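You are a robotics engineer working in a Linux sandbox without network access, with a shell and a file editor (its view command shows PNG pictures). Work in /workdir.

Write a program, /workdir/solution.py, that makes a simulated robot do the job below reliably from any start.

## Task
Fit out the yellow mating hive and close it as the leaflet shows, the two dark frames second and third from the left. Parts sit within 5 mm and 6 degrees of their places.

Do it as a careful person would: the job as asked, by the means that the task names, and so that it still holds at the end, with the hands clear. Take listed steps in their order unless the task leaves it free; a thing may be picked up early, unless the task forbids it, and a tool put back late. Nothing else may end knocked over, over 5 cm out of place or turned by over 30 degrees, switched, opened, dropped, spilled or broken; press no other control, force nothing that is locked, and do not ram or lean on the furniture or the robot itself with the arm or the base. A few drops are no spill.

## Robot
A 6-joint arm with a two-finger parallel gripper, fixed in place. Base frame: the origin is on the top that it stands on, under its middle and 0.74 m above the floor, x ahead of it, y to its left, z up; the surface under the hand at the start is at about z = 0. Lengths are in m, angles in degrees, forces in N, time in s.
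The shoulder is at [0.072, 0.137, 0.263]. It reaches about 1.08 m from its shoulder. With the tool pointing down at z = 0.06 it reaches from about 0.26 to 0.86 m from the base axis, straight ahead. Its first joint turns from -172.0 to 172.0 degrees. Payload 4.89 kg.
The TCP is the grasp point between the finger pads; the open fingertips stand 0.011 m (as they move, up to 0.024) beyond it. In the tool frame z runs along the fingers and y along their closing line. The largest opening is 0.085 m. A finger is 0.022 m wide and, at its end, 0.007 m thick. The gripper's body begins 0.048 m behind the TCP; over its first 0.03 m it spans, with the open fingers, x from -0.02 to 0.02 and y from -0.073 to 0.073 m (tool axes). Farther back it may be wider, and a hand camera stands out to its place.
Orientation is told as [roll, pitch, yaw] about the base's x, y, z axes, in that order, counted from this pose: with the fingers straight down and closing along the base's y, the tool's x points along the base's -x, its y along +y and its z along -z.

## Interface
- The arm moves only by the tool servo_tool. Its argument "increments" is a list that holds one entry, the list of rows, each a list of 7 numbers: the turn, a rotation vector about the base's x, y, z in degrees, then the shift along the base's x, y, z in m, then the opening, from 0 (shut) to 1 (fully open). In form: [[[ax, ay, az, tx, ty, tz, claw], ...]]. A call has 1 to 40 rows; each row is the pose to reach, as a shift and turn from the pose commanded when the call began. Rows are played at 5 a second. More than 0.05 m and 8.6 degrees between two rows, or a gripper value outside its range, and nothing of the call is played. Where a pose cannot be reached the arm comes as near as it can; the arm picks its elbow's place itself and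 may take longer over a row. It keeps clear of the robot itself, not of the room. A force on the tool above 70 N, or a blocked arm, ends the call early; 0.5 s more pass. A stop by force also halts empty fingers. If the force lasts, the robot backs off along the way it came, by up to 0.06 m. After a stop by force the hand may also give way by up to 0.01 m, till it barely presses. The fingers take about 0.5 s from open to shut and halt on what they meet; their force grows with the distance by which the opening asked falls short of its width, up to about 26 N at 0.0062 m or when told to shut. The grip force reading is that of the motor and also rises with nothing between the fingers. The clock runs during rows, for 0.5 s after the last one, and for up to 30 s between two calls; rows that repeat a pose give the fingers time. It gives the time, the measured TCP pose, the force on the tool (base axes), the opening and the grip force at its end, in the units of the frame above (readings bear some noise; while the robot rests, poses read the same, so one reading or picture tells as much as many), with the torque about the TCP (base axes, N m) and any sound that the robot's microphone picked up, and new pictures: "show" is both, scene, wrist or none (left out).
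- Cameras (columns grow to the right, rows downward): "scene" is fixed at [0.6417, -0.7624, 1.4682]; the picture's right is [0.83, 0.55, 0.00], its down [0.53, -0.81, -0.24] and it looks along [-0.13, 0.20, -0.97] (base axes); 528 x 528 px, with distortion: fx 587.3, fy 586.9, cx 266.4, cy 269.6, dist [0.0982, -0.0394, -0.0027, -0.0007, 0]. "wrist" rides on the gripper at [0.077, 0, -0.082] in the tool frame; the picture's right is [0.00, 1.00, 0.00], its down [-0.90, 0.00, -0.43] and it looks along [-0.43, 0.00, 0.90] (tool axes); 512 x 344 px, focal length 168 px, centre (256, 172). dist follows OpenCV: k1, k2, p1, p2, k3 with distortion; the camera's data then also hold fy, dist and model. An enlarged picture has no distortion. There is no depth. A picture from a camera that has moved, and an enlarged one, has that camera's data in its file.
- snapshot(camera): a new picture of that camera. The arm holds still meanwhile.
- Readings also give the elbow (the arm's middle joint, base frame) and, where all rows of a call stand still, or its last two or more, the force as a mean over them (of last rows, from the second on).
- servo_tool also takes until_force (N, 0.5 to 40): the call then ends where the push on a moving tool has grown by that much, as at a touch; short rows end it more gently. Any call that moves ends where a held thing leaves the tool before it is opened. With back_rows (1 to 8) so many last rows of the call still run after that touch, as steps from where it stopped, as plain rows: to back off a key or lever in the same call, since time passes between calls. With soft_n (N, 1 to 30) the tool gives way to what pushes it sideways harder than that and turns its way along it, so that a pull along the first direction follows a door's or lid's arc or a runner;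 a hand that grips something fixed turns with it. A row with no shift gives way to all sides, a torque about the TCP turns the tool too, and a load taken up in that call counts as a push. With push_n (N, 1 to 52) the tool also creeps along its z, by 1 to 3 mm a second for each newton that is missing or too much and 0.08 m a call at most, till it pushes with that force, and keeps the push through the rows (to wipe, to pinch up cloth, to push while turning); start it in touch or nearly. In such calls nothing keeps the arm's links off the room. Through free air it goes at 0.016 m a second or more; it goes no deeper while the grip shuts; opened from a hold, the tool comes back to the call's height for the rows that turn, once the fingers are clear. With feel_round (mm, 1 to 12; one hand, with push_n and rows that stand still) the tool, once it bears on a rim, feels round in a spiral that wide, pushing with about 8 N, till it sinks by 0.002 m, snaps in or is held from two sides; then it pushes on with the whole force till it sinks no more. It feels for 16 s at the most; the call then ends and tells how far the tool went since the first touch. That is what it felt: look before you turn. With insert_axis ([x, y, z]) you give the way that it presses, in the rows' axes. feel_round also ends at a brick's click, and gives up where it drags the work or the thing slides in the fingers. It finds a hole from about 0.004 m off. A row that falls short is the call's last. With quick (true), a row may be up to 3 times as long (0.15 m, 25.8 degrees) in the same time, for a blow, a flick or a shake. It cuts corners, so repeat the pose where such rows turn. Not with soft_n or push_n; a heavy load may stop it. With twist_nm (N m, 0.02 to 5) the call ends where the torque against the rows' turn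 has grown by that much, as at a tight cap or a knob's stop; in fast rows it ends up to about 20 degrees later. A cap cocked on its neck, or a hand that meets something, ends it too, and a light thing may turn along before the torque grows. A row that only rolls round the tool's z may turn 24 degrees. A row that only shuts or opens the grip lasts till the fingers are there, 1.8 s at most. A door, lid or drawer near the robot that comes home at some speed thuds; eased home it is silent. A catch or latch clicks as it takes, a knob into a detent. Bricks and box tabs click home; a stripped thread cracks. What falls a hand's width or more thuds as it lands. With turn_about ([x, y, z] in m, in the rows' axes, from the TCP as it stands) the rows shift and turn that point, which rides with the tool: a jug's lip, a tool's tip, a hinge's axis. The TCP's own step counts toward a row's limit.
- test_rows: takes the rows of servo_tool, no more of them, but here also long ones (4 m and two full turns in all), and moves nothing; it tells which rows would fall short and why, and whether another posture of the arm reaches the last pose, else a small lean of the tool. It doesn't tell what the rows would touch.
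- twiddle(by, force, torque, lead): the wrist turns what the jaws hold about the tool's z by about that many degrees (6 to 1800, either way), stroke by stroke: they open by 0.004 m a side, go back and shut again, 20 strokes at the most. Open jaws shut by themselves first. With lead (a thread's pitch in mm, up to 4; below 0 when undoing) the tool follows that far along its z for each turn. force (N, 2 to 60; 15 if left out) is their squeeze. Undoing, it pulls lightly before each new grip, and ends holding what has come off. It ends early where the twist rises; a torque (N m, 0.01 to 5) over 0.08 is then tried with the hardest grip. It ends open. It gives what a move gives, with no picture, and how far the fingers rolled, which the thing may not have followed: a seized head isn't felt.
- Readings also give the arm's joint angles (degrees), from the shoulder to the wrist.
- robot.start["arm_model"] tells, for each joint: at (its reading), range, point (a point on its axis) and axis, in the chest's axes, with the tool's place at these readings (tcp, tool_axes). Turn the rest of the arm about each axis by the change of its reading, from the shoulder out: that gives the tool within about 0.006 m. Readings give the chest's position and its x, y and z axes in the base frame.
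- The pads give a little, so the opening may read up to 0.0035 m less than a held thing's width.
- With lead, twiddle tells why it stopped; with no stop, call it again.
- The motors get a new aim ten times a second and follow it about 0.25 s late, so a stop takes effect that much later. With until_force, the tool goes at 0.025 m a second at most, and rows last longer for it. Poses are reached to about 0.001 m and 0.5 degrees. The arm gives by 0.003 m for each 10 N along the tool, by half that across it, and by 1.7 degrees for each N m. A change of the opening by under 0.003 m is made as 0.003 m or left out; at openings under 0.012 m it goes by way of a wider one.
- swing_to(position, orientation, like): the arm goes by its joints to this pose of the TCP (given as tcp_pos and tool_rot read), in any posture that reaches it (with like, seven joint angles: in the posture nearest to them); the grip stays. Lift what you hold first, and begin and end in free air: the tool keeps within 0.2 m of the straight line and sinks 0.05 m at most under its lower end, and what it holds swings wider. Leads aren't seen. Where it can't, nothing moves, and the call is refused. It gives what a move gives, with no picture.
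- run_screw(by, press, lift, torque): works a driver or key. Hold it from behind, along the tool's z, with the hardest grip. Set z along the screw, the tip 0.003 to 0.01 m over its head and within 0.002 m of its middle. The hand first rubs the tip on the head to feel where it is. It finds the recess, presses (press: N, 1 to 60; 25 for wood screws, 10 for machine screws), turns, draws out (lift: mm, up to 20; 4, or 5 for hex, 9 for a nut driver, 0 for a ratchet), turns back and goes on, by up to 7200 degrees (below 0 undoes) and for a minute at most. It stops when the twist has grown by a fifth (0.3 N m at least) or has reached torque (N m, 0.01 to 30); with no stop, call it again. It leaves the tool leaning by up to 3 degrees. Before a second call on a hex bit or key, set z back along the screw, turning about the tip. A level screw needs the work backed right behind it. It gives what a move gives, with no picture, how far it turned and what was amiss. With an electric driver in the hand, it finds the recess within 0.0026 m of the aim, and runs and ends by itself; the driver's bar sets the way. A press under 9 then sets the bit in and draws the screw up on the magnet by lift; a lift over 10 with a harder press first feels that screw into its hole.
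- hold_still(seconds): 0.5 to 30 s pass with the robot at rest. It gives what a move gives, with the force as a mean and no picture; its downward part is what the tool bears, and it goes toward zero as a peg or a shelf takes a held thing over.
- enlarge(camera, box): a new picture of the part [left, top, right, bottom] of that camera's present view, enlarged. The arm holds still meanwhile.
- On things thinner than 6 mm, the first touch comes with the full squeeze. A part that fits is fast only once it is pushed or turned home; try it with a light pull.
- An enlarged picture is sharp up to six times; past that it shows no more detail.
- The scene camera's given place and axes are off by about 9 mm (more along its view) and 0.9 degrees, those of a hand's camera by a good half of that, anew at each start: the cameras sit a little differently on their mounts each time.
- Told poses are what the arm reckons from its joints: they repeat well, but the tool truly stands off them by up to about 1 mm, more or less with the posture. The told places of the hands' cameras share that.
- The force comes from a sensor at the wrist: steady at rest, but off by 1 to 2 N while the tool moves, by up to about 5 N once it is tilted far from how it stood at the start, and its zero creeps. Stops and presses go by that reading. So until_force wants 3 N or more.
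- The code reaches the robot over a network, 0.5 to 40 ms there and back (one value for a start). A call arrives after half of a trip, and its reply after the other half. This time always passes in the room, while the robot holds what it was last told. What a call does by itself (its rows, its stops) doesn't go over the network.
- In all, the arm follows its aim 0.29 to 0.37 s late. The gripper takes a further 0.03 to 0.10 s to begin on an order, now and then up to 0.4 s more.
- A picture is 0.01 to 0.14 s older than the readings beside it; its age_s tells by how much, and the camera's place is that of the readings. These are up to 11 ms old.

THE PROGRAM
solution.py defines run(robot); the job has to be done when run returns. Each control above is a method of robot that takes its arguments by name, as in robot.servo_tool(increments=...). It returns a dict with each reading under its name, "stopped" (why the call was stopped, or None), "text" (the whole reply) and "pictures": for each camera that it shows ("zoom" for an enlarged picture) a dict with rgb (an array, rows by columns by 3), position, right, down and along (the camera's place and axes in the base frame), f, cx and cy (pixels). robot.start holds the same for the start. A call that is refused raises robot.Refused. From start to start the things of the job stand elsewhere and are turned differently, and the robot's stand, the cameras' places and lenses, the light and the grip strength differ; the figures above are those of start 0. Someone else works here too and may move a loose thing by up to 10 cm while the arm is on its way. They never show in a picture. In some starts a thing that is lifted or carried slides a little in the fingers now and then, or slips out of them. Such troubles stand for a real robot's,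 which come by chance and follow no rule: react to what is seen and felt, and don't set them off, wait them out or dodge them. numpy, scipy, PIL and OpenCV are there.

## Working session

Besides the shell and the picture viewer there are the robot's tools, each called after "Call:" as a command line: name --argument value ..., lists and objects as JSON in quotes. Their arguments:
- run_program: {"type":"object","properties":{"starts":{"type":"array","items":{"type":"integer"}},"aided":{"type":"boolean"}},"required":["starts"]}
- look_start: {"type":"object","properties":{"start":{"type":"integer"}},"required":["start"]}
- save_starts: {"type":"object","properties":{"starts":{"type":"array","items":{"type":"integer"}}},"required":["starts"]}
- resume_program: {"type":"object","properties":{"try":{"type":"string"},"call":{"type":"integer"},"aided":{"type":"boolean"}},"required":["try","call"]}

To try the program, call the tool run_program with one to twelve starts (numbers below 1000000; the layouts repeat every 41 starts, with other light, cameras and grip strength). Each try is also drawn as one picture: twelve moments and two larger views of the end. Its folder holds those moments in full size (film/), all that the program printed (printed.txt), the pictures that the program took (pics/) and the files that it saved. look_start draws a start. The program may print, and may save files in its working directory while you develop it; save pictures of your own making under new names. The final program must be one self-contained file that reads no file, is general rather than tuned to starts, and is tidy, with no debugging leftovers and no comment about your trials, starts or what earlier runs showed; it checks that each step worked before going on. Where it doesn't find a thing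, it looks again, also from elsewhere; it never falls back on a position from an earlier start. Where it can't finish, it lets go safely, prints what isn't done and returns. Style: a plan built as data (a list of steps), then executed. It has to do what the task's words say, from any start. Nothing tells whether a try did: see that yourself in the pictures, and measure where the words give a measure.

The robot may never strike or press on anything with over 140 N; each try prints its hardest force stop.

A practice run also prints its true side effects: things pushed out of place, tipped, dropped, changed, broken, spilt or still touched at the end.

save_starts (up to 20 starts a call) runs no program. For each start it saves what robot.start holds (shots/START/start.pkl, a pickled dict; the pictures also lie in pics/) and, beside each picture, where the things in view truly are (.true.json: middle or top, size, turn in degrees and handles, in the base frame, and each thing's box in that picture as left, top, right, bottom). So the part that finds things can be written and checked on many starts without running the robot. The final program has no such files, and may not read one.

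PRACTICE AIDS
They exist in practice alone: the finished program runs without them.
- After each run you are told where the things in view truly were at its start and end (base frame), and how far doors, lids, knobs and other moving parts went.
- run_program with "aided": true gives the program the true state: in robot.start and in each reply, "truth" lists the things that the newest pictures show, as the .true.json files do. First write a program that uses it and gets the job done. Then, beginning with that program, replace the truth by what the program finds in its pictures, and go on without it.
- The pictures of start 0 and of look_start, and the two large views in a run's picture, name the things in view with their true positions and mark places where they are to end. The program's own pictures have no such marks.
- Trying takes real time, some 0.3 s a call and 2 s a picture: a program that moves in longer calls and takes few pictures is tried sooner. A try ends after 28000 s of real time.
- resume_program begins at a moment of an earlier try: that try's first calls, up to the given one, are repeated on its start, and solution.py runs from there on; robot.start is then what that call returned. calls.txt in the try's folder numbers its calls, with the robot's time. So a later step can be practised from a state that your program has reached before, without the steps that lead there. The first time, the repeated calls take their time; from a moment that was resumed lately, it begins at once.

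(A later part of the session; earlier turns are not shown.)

```bash
cd /workdir; cat src/h_bench.py src/i_things.py src/j_find.py
```

```text
# ---------------------------------------------------------------- getting about and taking pictures

class Bench:
    """The robot at its table, and what it knows of the things there."""

    def __init__(self, robot):
        self.robot, self.arm, self.camera = robot, Arm(robot), Camera(robot.start["pictures"]["wrist"])
        self.things = [Thing(name) for name, kind in KINDS.items() for _ in range(kind.count)]
        self.hive, self.leaflet = self.first("hive"), self.first("leaflet")
        self.load, self.load_pose, self.load_width = None, None, None
        self.leaflet_home, self.wide_views = None, []

    def first(self, name):
        return next(thing for thing in self.things if thing.name == name)

    def settle(self, thing, pose):
        """Note where a thing is. What is seated in the hive moves with it."""
        thing.pose = pose
        for rider in self.things:
            if thing is self.hive and rider.seat is not None:
                rider.pose = pose @ rider.seat

    def seat(self, thing):
        """Count a part as belonging to the hive from now on."""
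        thing.seat = inverse(self.hive.pose) @ thing.pose
        self.hive.looks = joined([(self.hive.looks, np.eye(4)), (thing.shape, thing.seat)])

    def bodies(self, *without):
        return [(thing.shape, thing.pose) for thing in self.things
                if thing.pose is not None and thing is not self.load and thing not in without]

    def carried(self):
        """The hand and its load, in the tool's frame."""
        if self.load is None:
            return [(hand(self.arm.opening), np.eye(4))]
        return [(hand(max(self.arm.width, 0)), np.eye(4)), (self.load.shape, self.load_pose)]

    def travel(self, joints):
        """Go to these joint angles if there is a free way."""
        steps = Room(self.bodies()).route(self.arm.joints, joints, self.carried())
        if steps is not None:
            self.arm.swing(steps, 0.13 if self.load else 0.2)
        return steps is not None

    def picture(self, points=None):
        """A picture from where the hand is, enlarged on the points as far as they fit in."""
        size, zoom = self.camera.size, 1
        if points is not None:
            local = apply(inverse(self.arm.pose @ CAMERA_IN_TOOL @ twist(self.camera.correction)), points)
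            pixels = size / 2 + self.camera.focal * local[:, :2] / local[:, 2:].clip(0.01)
            low, high = pixels.min(0).clip(0, size), pixels.max(0).clip(0, size)
            zoom = min(5, (size / (high - low + 16)).min())
        if zoom < 1.15:
            picture = self.robot.snapshot(camera="wrist")["pictures"]["wrist"]
        else:
            corner = ((low + high - size / zoom) / 2).clip(0, size - size / zoom)
            frame = [int(value) for value in (*corner, *(corner + size / zoom))]
            picture = self.robot.enlarge(camera="wrist", box=frame)["pictures"]["zoom"]
        robot = [(STAND, np.eye(4)), (UPPER_LIMB, arm_frames(self.arm.joints)[1])]
        return View(picture, self.camera, [(shape, self.arm.pose @ pose) for shape, pose in self.carried()] + robot)

    def overlook(self, reach, height, target):
        """A wide picture of the target from high up, taken without turning the arm's base."""
        centre = shift(*apply(shift(*HUB) @ turn("z", self.arm.joints[0]), (reach, SIDE_STEP, height)))
        options = []
        for yaw, pitch in itertools.product(range(0, 360, 15), range(-40, 51, 10)):
            tool = centre @ turn("z", yaw) @ turn("y", pitch) @ DOWN @ shift(z=TOOL_LENGTH)
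            joints, eye = joints_for(tool), tool @ CAMERA_IN_TOOL @ turn("x", 15)
            if joints is not None and joints[1] < 30:
                miss = angle_between(eye[:3, 2], target - eye[:3, 3])
                options.append((miss + 0.03 * np.abs(joints - self.arm.joints).max(), joints))
        self.arm.swing(np.linspace(self.arm.joints, min(options, key=lambda option: option[0])[1], 60), 0.2)
        return self.picture()

    def look_at(self, points, count, subject=(), earlier=()):
        """Pictures of the points from as different sides as can be reached."""
        centre = (points.min(0) + points.max(0)) / 2
        nearest = 0.22 + 0.7 * np.linalg.norm(points - centre, axis=1).max()
        probes = centre + 0.4 * (points[::max(1, len(points) // 8)] - centre)
        others, room, options = self.bodies(*subject), Room(self.bodies()), []
        for azimuth, lean, far in itertools.product(range(0, 360, 30), (15, 33), (1, 1.4, 1.9)):
            stand = shift(*centre) @ turn("z", azimuth) @ turn("x", 180 + lean) @ shift(z=-nearest * far)
            hidden = 1 - unhidden(probes, stand[:3, 3], others).mean()
            for roll in range(0, 360, 45):
                eye = stand @ turn("z", roll) @ turn("x", -10)
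                joints = joints_for(eye @ inverse(CAMERA_IN_TOOL))
                if joints is not None:
                    options.append((0.8 * far + 3 * hidden + max(0, angle_between(tool_pose(joints)[:3, 2], (0, 0, -1)) - 30) / 30,
                                    eye, joints))
        views = []
        for _ in range(count):
            eyes = [view.pose for view in [*earlier, *views]]

            def cost(option):
                alike = sum(1.5 * np.exp(-(angle_between(option[1][:3, 3] - centre, eye[:3, 3] - centre) / 35) ** 2)
                            + 0.6 * np.exp(-(angle_between(option[1][:3, 1], eye[:3, 1]) / 60) ** 2) for eye in eyes)
                return option[0] + alike + np.abs((option[2] - self.arm.joints) * [2, 1, 1, 1, 1, 1]).max() / 300

            free = (joints for _, _, joints in sorted(options, key=cost)
                    if room.clearance(joints, self.carried()) > 0.025 and self.same_side(room, joints))
            if any(self.travel(joints) for joints in itertools.islice(free, 12)):
                views.append(self.picture(points))
        return views

    def same_side(self, room, joints):
        """Whether the base can turn to these joint angles without its shoulder sweeping anything."""
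        bases = np.linspace(self.arm.joints[0], joints[0], int(abs(joints[0] - self.arm.joints[0]) / 5) + 2)
        return all(room.shoulder_is_free(round(base)) for base in bases[1:])


# ---------------------------------------------------------------- the things, and where to hold them

Grip = namedtuple("Grip", "pose width cost")
LEANS = (0, -12, 12, -22, 22, -32, 32)
ALL_ROUND = tuple(range(-180, 180, 15))


def grips(point, across, width, depths, leans=LEANS, cost=0.0, slant=0):
    """Grips that close along the heading `across`, with the fingertips `depths` past the point (mm).

    The tool leans about its closing line; the first of the depths costs least.
    """
    frame = shift(*np.multiply(point, MM)) @ turn("z", across - 90) @ turn("x", slant) @ DOWN
    return [Grip(frame @ turn("y", lean) @ shift(z=depth * MM - fingertip(width * MM)) @ turn("z", side), width * MM,
                 cost + 0.3 * rank)
            for (rank, depth), lean, side in itertools.product(enumerate(depths), leans, (0, 180))]


def round_grips(top, width, depths):
    return [grip for across in range(0, 180, 15) for grip in grips((0, 0, top), across, width, depths)]


UPRIGHT = (np.eye(4),)
HIVE_LIFT = 0.001
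FURNISHINGS = ("hive", "basin", "leaflet", "parts board", "frame rack")
Kind = namedtuple("Kind", "shape count turns near floor attitudes grips", defaults=(0.004, UPRIGHT, ()))

# `turns`: in how many positions about its upright axis it is alike; `near`: the thing it is first looked for by.
KINDS = {
    "hive": Kind(HIVE, 1, 1, None, HIVE_LIFT),
    "basin": Kind(BASIN, 1, 2, None, 0.0),
    "leaflet": Kind(LEAFLET, 1, 1, None, 0.0, grips=grips((0, 54.7, 264.6), 90, 3.3, (30,), (0, -20, 20), slant=-30)),
    "roof": Kind(ROOF, 1, 2, None, 0.008, grips=grips((0, 0, 62), 90, 18, (12, 9))),
    "crown board": Kind(CROWN, 1, 1, None, 0.008, grips=grips((2, 0, 22), 90, 16, (11, 9, 7), LEANS + (-42, 42))
                        + grips((7, 0, 22), 0, 54, (11, 9, 7), LEANS + (-42, 42), cost=1.0)),
    "parts board": Kind(TRAY, 1, 1, "crown board", 0.0),
    "feeder": Kind(FEEDER, 1, 2, "parts board", 0.008, grips=grips((0, 0, 96), 90, 10, (22, 14))),
    "candy block": Kind(CANDY, 2, 2, "parts board", grips=grips((0, 0, 89.7), 0, 28.4, (20, 14, 10, 7))),
    "queen cage": Kind(CAGE, 1, 12, "parts board", grips=round_grips(58, 22, (12, 9))),
    "entrance slide": Kind(SLIDE, 1, 1, "parts board", attitudes=tuple(turn("x", tilt) for tilt in (0, 30, 55, -90, 180)),
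                           grips=grips((0, -18, 43), 0, 15, (6, 3), tuple(range(-100, 101, 10)))
                           + grips((0, -2.4, 40), 0, 50, (7, 4), ALL_ROUND, cost=0.5)),
    "cork": Kind(CORK, 1, 12, "parts board", grips=round_grips(21, 32, (13, 10, 7))),
    "excluder": Kind(EXCLUDER, 1, 2, "roof", 0.010, grips=grips((0, 0, 94), 0, 12, (11, 8))),
    "frame rack": Kind(RACK, 1, 1, "excluder", 0.0),
    "dark frame": Kind(DARK_FRAME, 2, 2, "frame rack", 0.016, grips=grips((0, 0, 88), 0, 16, (11, 8, 6))),
    "pale frame": Kind(PALE_FRAME, 3, 2, "frame rack", 0.016, grips=grips((0, 0, 88), 0, 16, (11, 8, 6))),
}


class Thing:
    """One thing on the table. Its pose is None while it is not found; once seated it rides with the hive."""

    def __init__(self, name):
        self.name, self.kind, self.shape = name, KINDS[name], KINDS[name].shape
        self.looks = SHEET if self.shape is LEAFLET else self.shape
        self.pose, self.seat = None, None

    @property
    def middle(self):
        return apply(self.pose, self.shape.middle)

    def corners(self, margin=0.0):
        """The corners of a box round the thing."""
        return apply(self.pose, list(itertools.product(*zip(self.shape.low - margin, self.shape.high + margin))))

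    def twins(self, pose):
        return [pose @ turn("z", 360 * k / self.kind.turns) for k in range(self.kind.turns)]

    def error(self, pose):
        """How far it is from a pose: a distance and an angle."""
        turned = min(np.linalg.norm(rotation_between(self.pose, twin)) for twin in self.twins(pose))
        angle = angle_between(self.pose[:3, 2], pose[:3, 2]) if self.kind.turns > 2 else turned
        return np.linalg.norm(self.middle - apply(pose, self.shape.middle)), angle


# ---------------------------------------------------------------- finding the things

SURE, FAIR = 0.45, 0.24
TABLE_QUARTERS = [(0.3, 0.3, 0.1), (0.7, 0.2, 0.0), (0.7, -0.25, 0.0), (0.3, -0.3, 0.0)]


def judge(bench, thing, pose, views, reach):
    """Fit a thing from a first guess. The quality falls with wrong colours, and where other things are in the way."""
    shape = thing.looks
    riders = [other for other in bench.things if other.seat is not None]
    others = bench.bodies(thing, *riders * (thing is bench.hive))
    level = thing.name in FURNISHINGS or thing.seat is not None or len(views) < 2
    lift, tilt = (0.3, 0.2) if level else (3, 10 if shape is SLIDE else 1.5)
    match = fit(shape, pose, views, (reach / MM, reach / MM, lift, tilt, tilt, 8), reach, others)
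    quality = match.quality * min(1, cover(shape, match.pose, views, others) / 0.55)
    if thing not in riders and thing is not bench.hive and any(
            overlap(shape, match.pose, *other) for other in others if other[0] not in (TRAY, RACK, CROWN)):
        quality *= 0.4
    return match._replace(quality=quality)


def recognise(bench, thing, views, centre=None, span=0.13):
    """Find a thing in the views, where it was or within `span` of `centre`. Tells whether it was found."""
    if not views:
        return False
    shape = thing.looks
    matches = [] if thing.pose is None else [judge(bench, thing, thing.pose, views, 0.005)]
    if not matches or matches[0].quality < (0.3 if thing.shape in (HIVE, DARK_FRAME) and (thing.looks is not HIVE) else SURE):
        guesses = search(shape, thing.kind.attitudes, views, thing.middle if centre is None else centre, span,
                         thing.kind.floor, 4 + 2 * thing.kind.count + len(thing.kind.attitudes))
        if thing is bench.hive and thing.looks is not HIVE:
            guesses = [guess for guess in guesses if angle_between(guess[:3, 0], thing.pose[:3, 0]) < 90]
        reach = np.clip(shape.radius / 8, 0.006, 0.02)
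        found = [judge(bench, thing, guess, views, reach) for guess in guesses]
        if found and thing.kind.turns == 1 and (thing is not bench.hive or thing.looks is HIVE):
            found.append(judge(bench, thing, max(found, key=lambda match: match.quality).pose @ turn("z", 180), views, reach))
        matches += [match._replace(quality=match.quality * (0.85 if matches else 1)) for match in found]
    best = max(matches, key=lambda match: match.quality, default=None)
    if best is None or best.quality < FAIR:
        return False
    bench.settle(thing, best.pose)
    return True


def area(centre, span):
    return np.array(list(itertools.product(centre[0] + span * np.array([-1, 1]), centre[1] + span * np.array([-1, 1]), (0, 0.1))))


def spot_in_table(bench, thing, views):
    """Search the views for a thing by its neighbour, or else all over the table."""
    neighbour = bench.first(thing.kind.near) if thing.kind.near else None
    if neighbour is not None and neighbour.pose is not None and recognise(bench, thing, views, neighbour.middle, 0.3):
        return True
    return recognise(bench, thing, views, (0.5, 0.0), 0.65)


def locate(bench, thing, count=2):
    """Look at a thing closely. If it is not where it was, look round there, and then all over the table."""
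    subject = [other for other in bench.things if other is thing or thing is bench.hive and other.seat is not None]
    for span, extra in ((None, 0), (0.16, 1), (0.3, 1), (0.5, 2)):
        views = []
        if span is not None or thing.pose is None:
            neighbour = thing if thing.pose is not None else bench.first(thing.kind.near or "hive")
            centre = (0.55, 0.0) if span == 0.5 or neighbour.pose is None else neighbour.middle
            views = bench.look_at(area(centre, span or 0.2), count + extra, subject)
            if not recognise(bench, thing, views, centre, (span or 0.2) + 0.1):
                continue
        before = thing.middle
        views = bench.look_at(thing.corners(0.015), count + extra, subject)
        if recognise(bench, thing, views) and np.linalg.norm(thing.middle - before) < 0.02:
            return views
    raise Trouble(f"the {thing.name} was not found")


def survey(bench):
    """Look over the table from high up. The base stays still, as its shoulder might sweep the leaflet."""
    arm = bench.arm
    ready = arm.pose.copy()
    ready[:3, 3] = apply(shift(*HUB) @ turn("z", arm.joints[0]), (0.42, SIDE_STEP, 0.21))
    arm.move(ready, 0.15)
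    arm.straighten_wrist()
    for stations in (((0.40, 0.6), (0.58, 0.45)), ((0.5, 0.55), (0.3, 0.5))):
        for order, station in zip((1, -1), stations):
            bench.wide_views += [bench.overlook(*station, np.array(target)) for target in TABLE_QUARTERS[::order]]
        bench.camera.balance(bench.wide_views)
        for thing in bench.things:
            if thing.pose is None and thing.name not in ("dark frame", "pale frame"):
                if spot_in_table(bench, thing, bench.wide_views) and thing is bench.hive:
                    calibrate(bench, bench.wide_views)
        if bench.hive.pose is not None and bench.leaflet.pose is not None:
            break
    if bench.hive.pose is None:
        locate(bench, bench.hive)


def calibrate(bench, views):
    """Learn from views of the hive how the camera sits on its mount."""
    pose = shift(z=HIVE_LIFT - bench.hive.pose[2, 3]) @ bench.hive.pose
    bench.settle(bench.hive, fit(HIVE, pose, views, (10, 10, 0.05, 0.05, 0.05, 4), 0.01, bench.bodies(bench.hive), calibrate=True).pose)


def take_stock(bench):
    """Look closely at the hive and at both boards."""
    views = bench.look_at(bench.hive.corners(0.02), 4, [bench.hive])
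    if not recognise(bench, bench.hive, views):
        views = locate(bench, bench.hive, 4)
    bench.camera.balance(views + bench.wide_views)
    calibrate(bench, views + bench.wide_views[::2])
    for names in (("crown board", "parts board", "feeder", "candy block", "queen cage", "entrance slide", "cork"),
                  ("roof", "excluder", "frame rack", "pale frame", "dark frame")):
        group = [thing for name in names for thing in bench.things if thing.name == name]
        known = [thing.corners(0.02) for thing in group if thing.pose is not None]
        views = bench.look_at(np.vstack(known), 3, group) if known else []
        for thing in group:
            if thing.pose is None or not recognise(bench, thing, views):
                thing.pose = None
                spot_in_table(bench, thing, views)
    for thing in bench.things:
        if thing.pose is None and thing.kind.grips and thing is not bench.leaflet:
            locate(bench, thing)
```

```bash
cd /workdir; cat src/k_choose.py src/l_hands.py
```

```text
# ---------------------------------------------------------------- choosing grips and places

STAND_OFF, LET_GO = 0.065, 0.006
Transfer = namedtuple("Transfer", "cost grip opening rise spot drop")


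class Spot(namedtuple("Spot", "base pose way")):
    """A place for a part in the frame of the `base` thing, or on the table; `way` leads there, in mm from it."""

    def poses(self, drop=0.0):
        frame = np.eye(4) if self.base is None else self.base.pose
        return [frame @ shift(*np.multiply(offset, MM)) @ self.pose for offset in (*self.way, (0, 0, drop / MM))]


def at(x, y, z, yaw=0):
    return shift(x * MM, y * MM, z * MM) @ turn("z", yaw)


def tightness(clearance):
    return 0.5 * max(0.0, 0.007 / clearance - 1) if clearance > 0.0008 else np.inf


def slant_cost(tool):
    return (angle_between(tool[:3, 2], (0, 0, -1)) / 40) ** 1.5


def backed_off(tool):
    return [tool @ shift(z=-distance) for distance in (0, 0.008, 0.02, 0.04, STAND_OFF)]


def hand_gap(room, opening, tools):
    return min(room.gap_to(hand(opening), tool, 0.007) for tool in tools)


def within_reach(bench, room, tools):
    joints = [joints_for(tool) for tool in tools]
    return (all(angles is not None for angles in joints) and np.ptp(joints, axis=0).max() < 90
            and all(room.gap_to_arm(angles, [(hand(0.04), np.eye(4))]) > 0.002 for angles in joints)
            and bench.same_side(room, joints[0]))


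def fits_round(shape, grip, opening):
    """Whether the fingers, this far open, get to their place without touching the part."""
    return all(gap(hand(opening), tool, shape, np.eye(4), 0.002) > 0.0007 for tool in backed_off(grip.pose)[:4])


def pick_cost(bench, room, shape, pose, grip, rise):
    """What it costs to take a part with this grip, and how far to open for it."""
    tool = pose @ grip.pose
    lifted = [shift(z=rise * share) @ tool for share in (0, 0.3, 1)]
    if not within_reach(bench, room, [tool, backed_off(tool)[-1], lifted[-1]]) or not fits_round(shape, grip, grip.width + 0.003):
        return np.inf, None
    shut = hand_gap(room, grip.width, lifted)
    options = []
    for play in (0.012, 0.007, 0.004, 0.0025) if shut > 0.0008 else ():
        opening = grip.width + 2 * play
        if fits_round(shape, grip, opening):
            options.append((tightness(min(shut, hand_gap(room, opening, backed_off(tool)))) + tightness(play), opening))
            if options[-1][0] == 0:
                break
    return min(options, default=(np.inf, None))


def place_cost(bench, room, grip, spot):
    """What it costs to set a part down with this grip, and how far above its place to let go."""
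    tools = [pose @ grip.pose for pose in spot.poses()]
    if not within_reach(bench, room, [tools[-1], tools[0], backed_off(tools[-1])[-1]]):
        return np.inf, None
    options = []
    for drop in (0.0, 0.002, 0.004, 0.006, 0.009, 0.012, 0.015):
        if options and min(options)[0] < 200 * drop:
            break
        tools = [pose @ grip.pose for pose in spot.poses(drop)]
        way = [*tools, *(shift(z=height) @ tools[-1] for height in (0.01, 0.025))]
        clearance = min(hand_gap(room, grip.width, way), hand_gap(room, grip.width + LET_GO, backed_off(tools[-1])) + 0.001)
        options.append((tightness(clearance) + 200 * drop, drop))
    return min(options)


def best_transfer(bench, thing, pose, spots, without=(), limit=12.0):
    """The cheapest way to carry a thing from a pose to one of the spots with one grip, or None."""
    room = Room(bench.bodies(thing, *without))
    rise = next((rise for rise in (0.03, 0.06) if room.gap_to(thing.shape, shift(z=rise) @ pose) > 0.012), 0.11)
    spots = [spot._replace(pose=twin) for spot in spots for twin in thing.twins(spot.pose)]
    options = []
    for number, grip in enumerate(thing.kind.grips):
        start = joints_for(pose @ grip.pose)
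        for spot in spots if start is not None else ():
            tool = spot.poses()[-1] @ grip.pose
            end = joints_for(tool)
            if end is not None:
                cost = grip.cost + slant_cost(pose @ grip.pose) + slant_cost(tool) + np.abs(end - start).max() / 500
                options.append((cost + max(abs(start[5]), abs(end[5]), 140) / 30 - 140 / 30, number, spot))
    best, picks = None, {}
    for cost, number, spot in sorted(options, key=lambda option: option[0]):
        grip = thing.kind.grips[number]
        if cost > limit:
            break
        if number not in picks:
            picks[number] = pick_cost(bench, room, thing.shape, pose, grip, rise)
        if cost + picks[number][0] < limit:
            placing, drop = place_cost(bench, room, grip, spot)
            if cost + picks[number][0] + placing < limit:
                best = Transfer(cost + picks[number][0] + placing, grip, picks[number][1], rise, spot, drop)
                limit = 0.8 * best.cost - 0.1
    return best


def free_spots(bench, thing, attitudes=UPRIGHT, count=4):
    """Places on the table or a board with room all round, the roomiest and handiest first."""
    bodies = bench.bodies(thing)
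    table = Delaunay(np.vstack([apply(pose, shape.corners)[:, :2] for shape, pose in bodies]))
    grid = np.mgrid[-0.2:1.1:0.02, -0.8:0.8:0.02, 1:2].transpose(1, 2, 3, 0)[:, :, 0]
    points = grid.reshape(-1, 3)
    heights = np.max([np.zeros(len(points))] + [1 - shape.cast(apply(inverse(pose), points), np.tile(-pose[2, :3], (len(points), 1)))[0]
                                                for shape, pose in bodies + [(STAND, np.eye(4))]], axis=0)
    heights[table.find_simplex(points[:, :2]) < 0] = 1
    heights = heights.reshape(grid.shape[:2])
    footprint = np.hypot(*(thing.shape.high - thing.shape.low)[:2]) / 2
    flat = sum(0.02 * distance_transform_edt(np.abs(heights - level) < 0.004) for level in (0.0, 0.008))
    room = 0.02 * distance_transform_edt(heights < 0.012)
    score = np.where(flat > footprint + 0.015, np.minimum(room - footprint, 0.08), -1)
    score = score - 0.1 * np.abs(np.linalg.norm(grid[..., :2] - HUB[:2], axis=2) - 0.55)
    spots = []
    for _ in range(count):
        i, j = np.unravel_index(score.argmax(), score.shape)
        if score[i, j] > -0.5:
            spots += [Spot(None, shift(*grid[i, j, :2], heights[i, j]) @ turn("z", yaw) @ resting(thing.shape, attitude), [(0, 0, 25)])
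                      for attitude in attitudes for yaw in range(0, 360 // thing.kind.turns, 45)]
        score[max(0, i - 4):i + 5, max(0, j - 4):j + 5] = -1
    return spots


def rests(bench, thing):
    """Places to set a part down at, in order to take it with another grip."""
    if thing.shape is not SLIDE:
        return free_spots(bench, thing)
    hooked_on_walls = [Spot(bench.hive, at(73, side * 45.9, SPACER_Z - 34.3, 90 + 90 * side), [(0, -4 * side, 46), (0, 0, 12)])
                       for side in (1, -1)]
    return hooked_on_walls + free_spots(bench, thing, [turn("x", 56)], 2)


def next_transfer(bench, thing, spot):
    """What to carry next, and how, to get the thing to the spot: itself, maybe by way of a rest, or what blocks it."""
    direct = best_transfer(bench, thing, thing.pose, [spot])
    if direct and direct.cost < 7:
        return thing, direct
    for rest in rests(bench, thing):
        second = best_transfer(bench, thing, rest.poses()[-1], [spot], limit=direct.cost - 1 if direct else 10)
        first = second and best_transfer(bench, thing, thing.pose, [rest], limit=direct.cost - second.cost if direct else 12)
        if first:
            return thing, first
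    if direct:
        return thing, direct
    places = thing.middle, spot.poses()[-1][:3, 3]
    loose = [other for other in bench.things if other.kind.grips and other.pose is not None and other.seat is None
             and other not in (thing, bench.leaflet)]
    for other in sorted(loose, key=lambda other: other.shape.distance(apply(inverse(other.pose), places)).min())[:3]:
        if best_transfer(bench, thing, thing.pose, [spot, *rests(bench, thing)[:8]], [other]):
            aside = best_transfer(bench, other, other.pose, free_spots(bench, other))
            if aside:
                return other, aside
    raise Trouble(f"no way was found to take the {thing.name}")


# ---------------------------------------------------------------- taking and setting down

TOUCH = 4.0
NUDGES = [(0, 0), (0, 0), (1.2, 0), (-1.2, 0), (0, 1.2), (0, -1.2)]


def go_to(bench, tool):
    joints = joints_for(tool)
    if joints is None or not bench.travel(joints):
        raise Trouble("no free way was found for the arm")


def holds(bench, width):
    return max(width - 0.005, 0.001) < bench.arm.width < width + 0.003


def take(bench, thing, transfer):
    """Look once more from just above, reach in by feel, shut the fingers and lift."""
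    arm, grip, planned = bench.arm, transfer.grip, thing.pose
    arm.opening = transfer.opening
    go_to(bench, backed_off(planned @ grip.pose)[-1])
    if not recognise(bench, thing, [bench.picture(thing.corners(0.03))]):
        raise Trouble(f"the {thing.name} is not where it was")
    distance, angle = thing.error(planned)
    if distance > 0.006 or angle > 6:
        raise Trouble(f"the {thing.name} has moved")
    tool = nearest_twin(thing, thing.pose, planned) @ grip.pose
    if arm.follow(backed_off(tool)[::-4], 0.022, until_force=TOUCH) and np.linalg.norm((arm.pose - tool)[:3, 3]) > 0.003:
        raise Trouble(f"the hand met something on its way to the {thing.name}")
    arm.set_fingers(0)
    if not holds(bench, grip.width):
        raise Trouble(f"the fingers missed the {thing.name}")
    bench.load, bench.load_pose, bench.load_width = thing, inverse(grip.pose), grip.width
    if arm.move(shift(z=transfer.rise) @ arm.pose, 0.022, until_force=12) or not holds(bench, grip.width):
        raise Trouble(f"the {thing.name} did not come up")


def nearest_twin(thing, pose, like):
    """The pose, turned as near to `like` as the thing's symmetry allows."""
    if thing.kind.turns > 2:
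        return pose @ turn("z", heading((inverse(pose) @ like)[:3, 0]))
    return min(thing.twins(pose), key=lambda twin: np.linalg.norm(rotation_between(twin, like)))


def study_load(bench, views):
    """See how the part sits between the fingers; it may have slid or swung since it was taken."""
    tool, shape, others = bench.arm.pose, bench.load.shape, bench.bodies()

    def trial(slide, swing, leeway, reach):
        pad = shift(z=fingertip(bench.load_width) - 0.005)
        guess = tool @ shift(z=slide) @ pad @ turn("y", swing) @ inverse(pad) @ bench.load_pose
        return fit(shape, guess, views, leeway, reach, others, tool[:3, :3])

    best = trial(0, 0, (1.5, 0.5, 1.0, 0.5, 2, 0.5), 0.003)
    if best.quality < 0.6:
        slipped = max((trial(slide, swing, (4, 0.5, 4, 0.5, 8, 0.5), 0.005) for slide in (0, 0.006)
                       for swing in (0, -10, 10, -22, 22)), key=lambda match: match.quality)
        best = slipped if slipped.quality > 1.15 * best.quality else best
    if best.quality < FAIR:
        raise Trouble(f"the {bench.load.name} is not seen in the hand")
    bench.load_pose = inverse(tool) @ best.pose


def line_up(bench, spot):
    """Hold the load over the spot, and see both in the same pictures."""
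    arm, load = bench.arm, bench.load
    for _ in range(4):
        hover = spot.poses()[0] @ inverse(bench.load_pose)
        go_to(bench, vantage(bench, hover, spot.base))
        here = apply(arm.pose @ bench.load_pose, load.shape.corners)
        views = [bench.picture(np.vstack([here, apply(spot.poses()[-1], load.shape.corners)]))]
        if spot.base is not None:
            views.append(bench.picture(spot.base.corners(0.01)))
        study_load(bench, views)
        if spot.base is not None:
            if not recognise(bench, bench.hive, views):
                raise Trouble("the hive is not where it was")
            if spot.base is not bench.hive:
                spot.base.pose = judge(bench, spot.base, spot.base.pose, views, 0.002).pose
        better = spot.poses()[0] @ inverse(bench.load_pose)
        if np.linalg.norm((better - hover)[:3, 3]) < 0.006 and np.linalg.norm(rotation_between(better, hover)) < 4:
            return
    raise Trouble(f"the {load.name} could not be lined up")


def vantage(bench, hover, base):
    """The hover pose, or one beside it if the load would hide what it is to go on."""
    if base is None or bench.load.shape.radius < 0.1:
        return hover
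    room = Room(bench.bodies())
    options = [shift(z=0.06) @ shift(*(side * unit(hover[:3, 1] * [1, 1, 0]) - back * unit(hover[:3, 3] * [1, 1, 0]))) @ hover
               for back in (0, 0.1) for side in (-0.14, 0.14)]
    return next((tool for tool in options if joints_for(tool) is not None
                 and room.clearance(joints_for(tool), bench.carried()) > 0.02), hover)


def set_down(bench, transfer):
    """Lower the load by feel till it sits on its spot; where it catches, lift it and line it up anew."""
    arm, thing, spot = bench.arm, bench.load, transfer.spot
    for nudge in NUDGES:
        line_up(bench, spot)
        grip = Grip(inverse(bench.load_pose), bench.load_width, 0)
        cost, drop = place_cost(bench, Room(bench.bodies()), grip, spot)
        if cost == np.inf and np.linalg.norm((grip.pose - transfer.grip.pose)[:3, 3]) > 0.003:
            raise Trouble(f"the {thing.name} has shifted too far in the hand")
        drop = drop if cost < np.inf else transfer.drop
        tools = [at(*nudge, 0) @ pose @ grip.pose for pose in spot.poses(drop)]
        if np.linalg.norm((arm.pose - tools[0])[:3, 3]) > 0.012:
            go_to(bench, tools[0])
        stopped = (arm.follow([*tools[:-1], shift(z=0.006) @ tools[-1]], 0.012, until_force=TOUCH)
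                   or arm.move(shift(z=0 if drop else -0.003) @ tools[-1], 0.006, until_force=TOUCH))
        if not holds(bench, bench.load_width):
            raise Trouble(f"the {thing.name} slipped out")
        if not stopped or arm.pose[2, 3] - tools[-1][2, 3] < 0.003:
            let_go(bench)
            thing.pose = spot.poses()[-1]
            return
        arm.follow([tool for tool in tools[::-1] if tool[2, 3] > arm.pose[2, 3]] or tools[:1], 0.03)
    raise Trouble(f"the {thing.name} would not go into its place")


def let_go(bench):
    arm = bench.arm
    bench.load.pose, bench.load = arm.pose @ bench.load_pose, None
    arm.set_fingers(bench.load_width + LET_GO)
    back_away(bench)


def back_away(bench):
    """Draw the hand back along its fingers, or upward where that is out of reach."""
    arm = bench.arm
    ways = [backed_off(arm.pose)[-1], shift(z=STAND_OFF) @ arm.pose, shift(z=STAND_OFF / 2) @ arm.pose]
    arm.move(next((tool for tool in ways if joints_for(tool) is not None), arm.pose), 0.025, until_force=8)


def recover(bench):
    """After trouble: put down what is still held, and get the hand clear."""
    arm, thing = bench.arm, bench.load
    if thing is not None and holds(bench, bench.load_width):
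        room, grip = Room(bench.bodies()), Grip(inverse(bench.load_pose), bench.load_width, 0)
        spots = [Spot(None, thing.pose, [(0, 0, 100)])] + rests(bench, thing)
        for spot in spots:
            cost, drop = place_cost(bench, room, grip, spot)
            if cost < 6:
                return set_down(bench, Transfer(cost, grip, None, None, spot, drop))
        arm.move(shift(z=-0.2) @ arm.pose, 0.015, until_force=TOUCH)
        return let_go(bench)
    if thing is not None:
        below = arm.pose @ bench.load_pose
        thing.pose, bench.load = shift(z=thing.kind.floor - apply(below, thing.shape.corners)[:, 2].min()) @ below, None
    elif arm.opening < arm.width:
        arm.set_fingers(arm.width + LET_GO)
    if Room(bench.bodies()).clearance(arm.joints, bench.carried()) < 0.02:
        back_away(bench)
    return None


def sits_well(bench, thing, spot):
    """Check in the pictures that a part that was let go is on its spot."""
    views = [bench.picture(thing.corners(0.03))]
    for last in (False, True):
        match = judge(bench, thing, spot.poses()[-1], views, 0.004)
        thing.pose = match.pose
        distance, angle = thing.error(spot.poses()[-1])
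        if match.quality > (FAIR if last else 0.35) and distance < 0.004 and angle < 5:
            found = inverse(spot.poses()[-1]) @ nearest_twin(thing, match.pose, spot.poses()[-1])
            thing.pose = spot.poses()[-1] @ shift(*found[:2, 3]) @ turn("z", heading(found[:3, 0]))
            return True
        if not last:
            views += bench.look_at(np.vstack([thing.corners(), bench.hive.corners()]), 2, bench.things, views)
            recognise(bench, bench.hive, views[1:])
    return False


def install(bench, name, base, pose, way):
    """Bring one part of that name to its place in the hive."""
    spot = Spot(bench.first(base), pose, way)
    loose = [thing for thing in bench.things if thing.name == name and thing.seat is None]
    thing = min(loose, key=lambda one: getattr(len(loose) > 1 and best_transfer(bench, one, one.pose, [spot]), "cost", np.inf))
    trouble = Trouble(f"the {name} does not stay in its place")
    for _ in range(5):
        try:
            locate(bench, thing, 2 + (thing.shape is SLIDE))
            carried, transfer = next_transfer(bench, thing, spot)
            if carried is not thing:
                locate(bench, carried)
            take(bench, carried, transfer)
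            set_down(bench, transfer)
            if carried is thing and transfer.spot.way is way and sits_well(bench, thing, transfer.spot):
                return bench.seat(thing)
        except Trouble as latest:
            trouble = latest
            print(f"Trying again: {trouble}.")
            recover(bench)
            locate(bench, bench.hive)
    raise trouble
```

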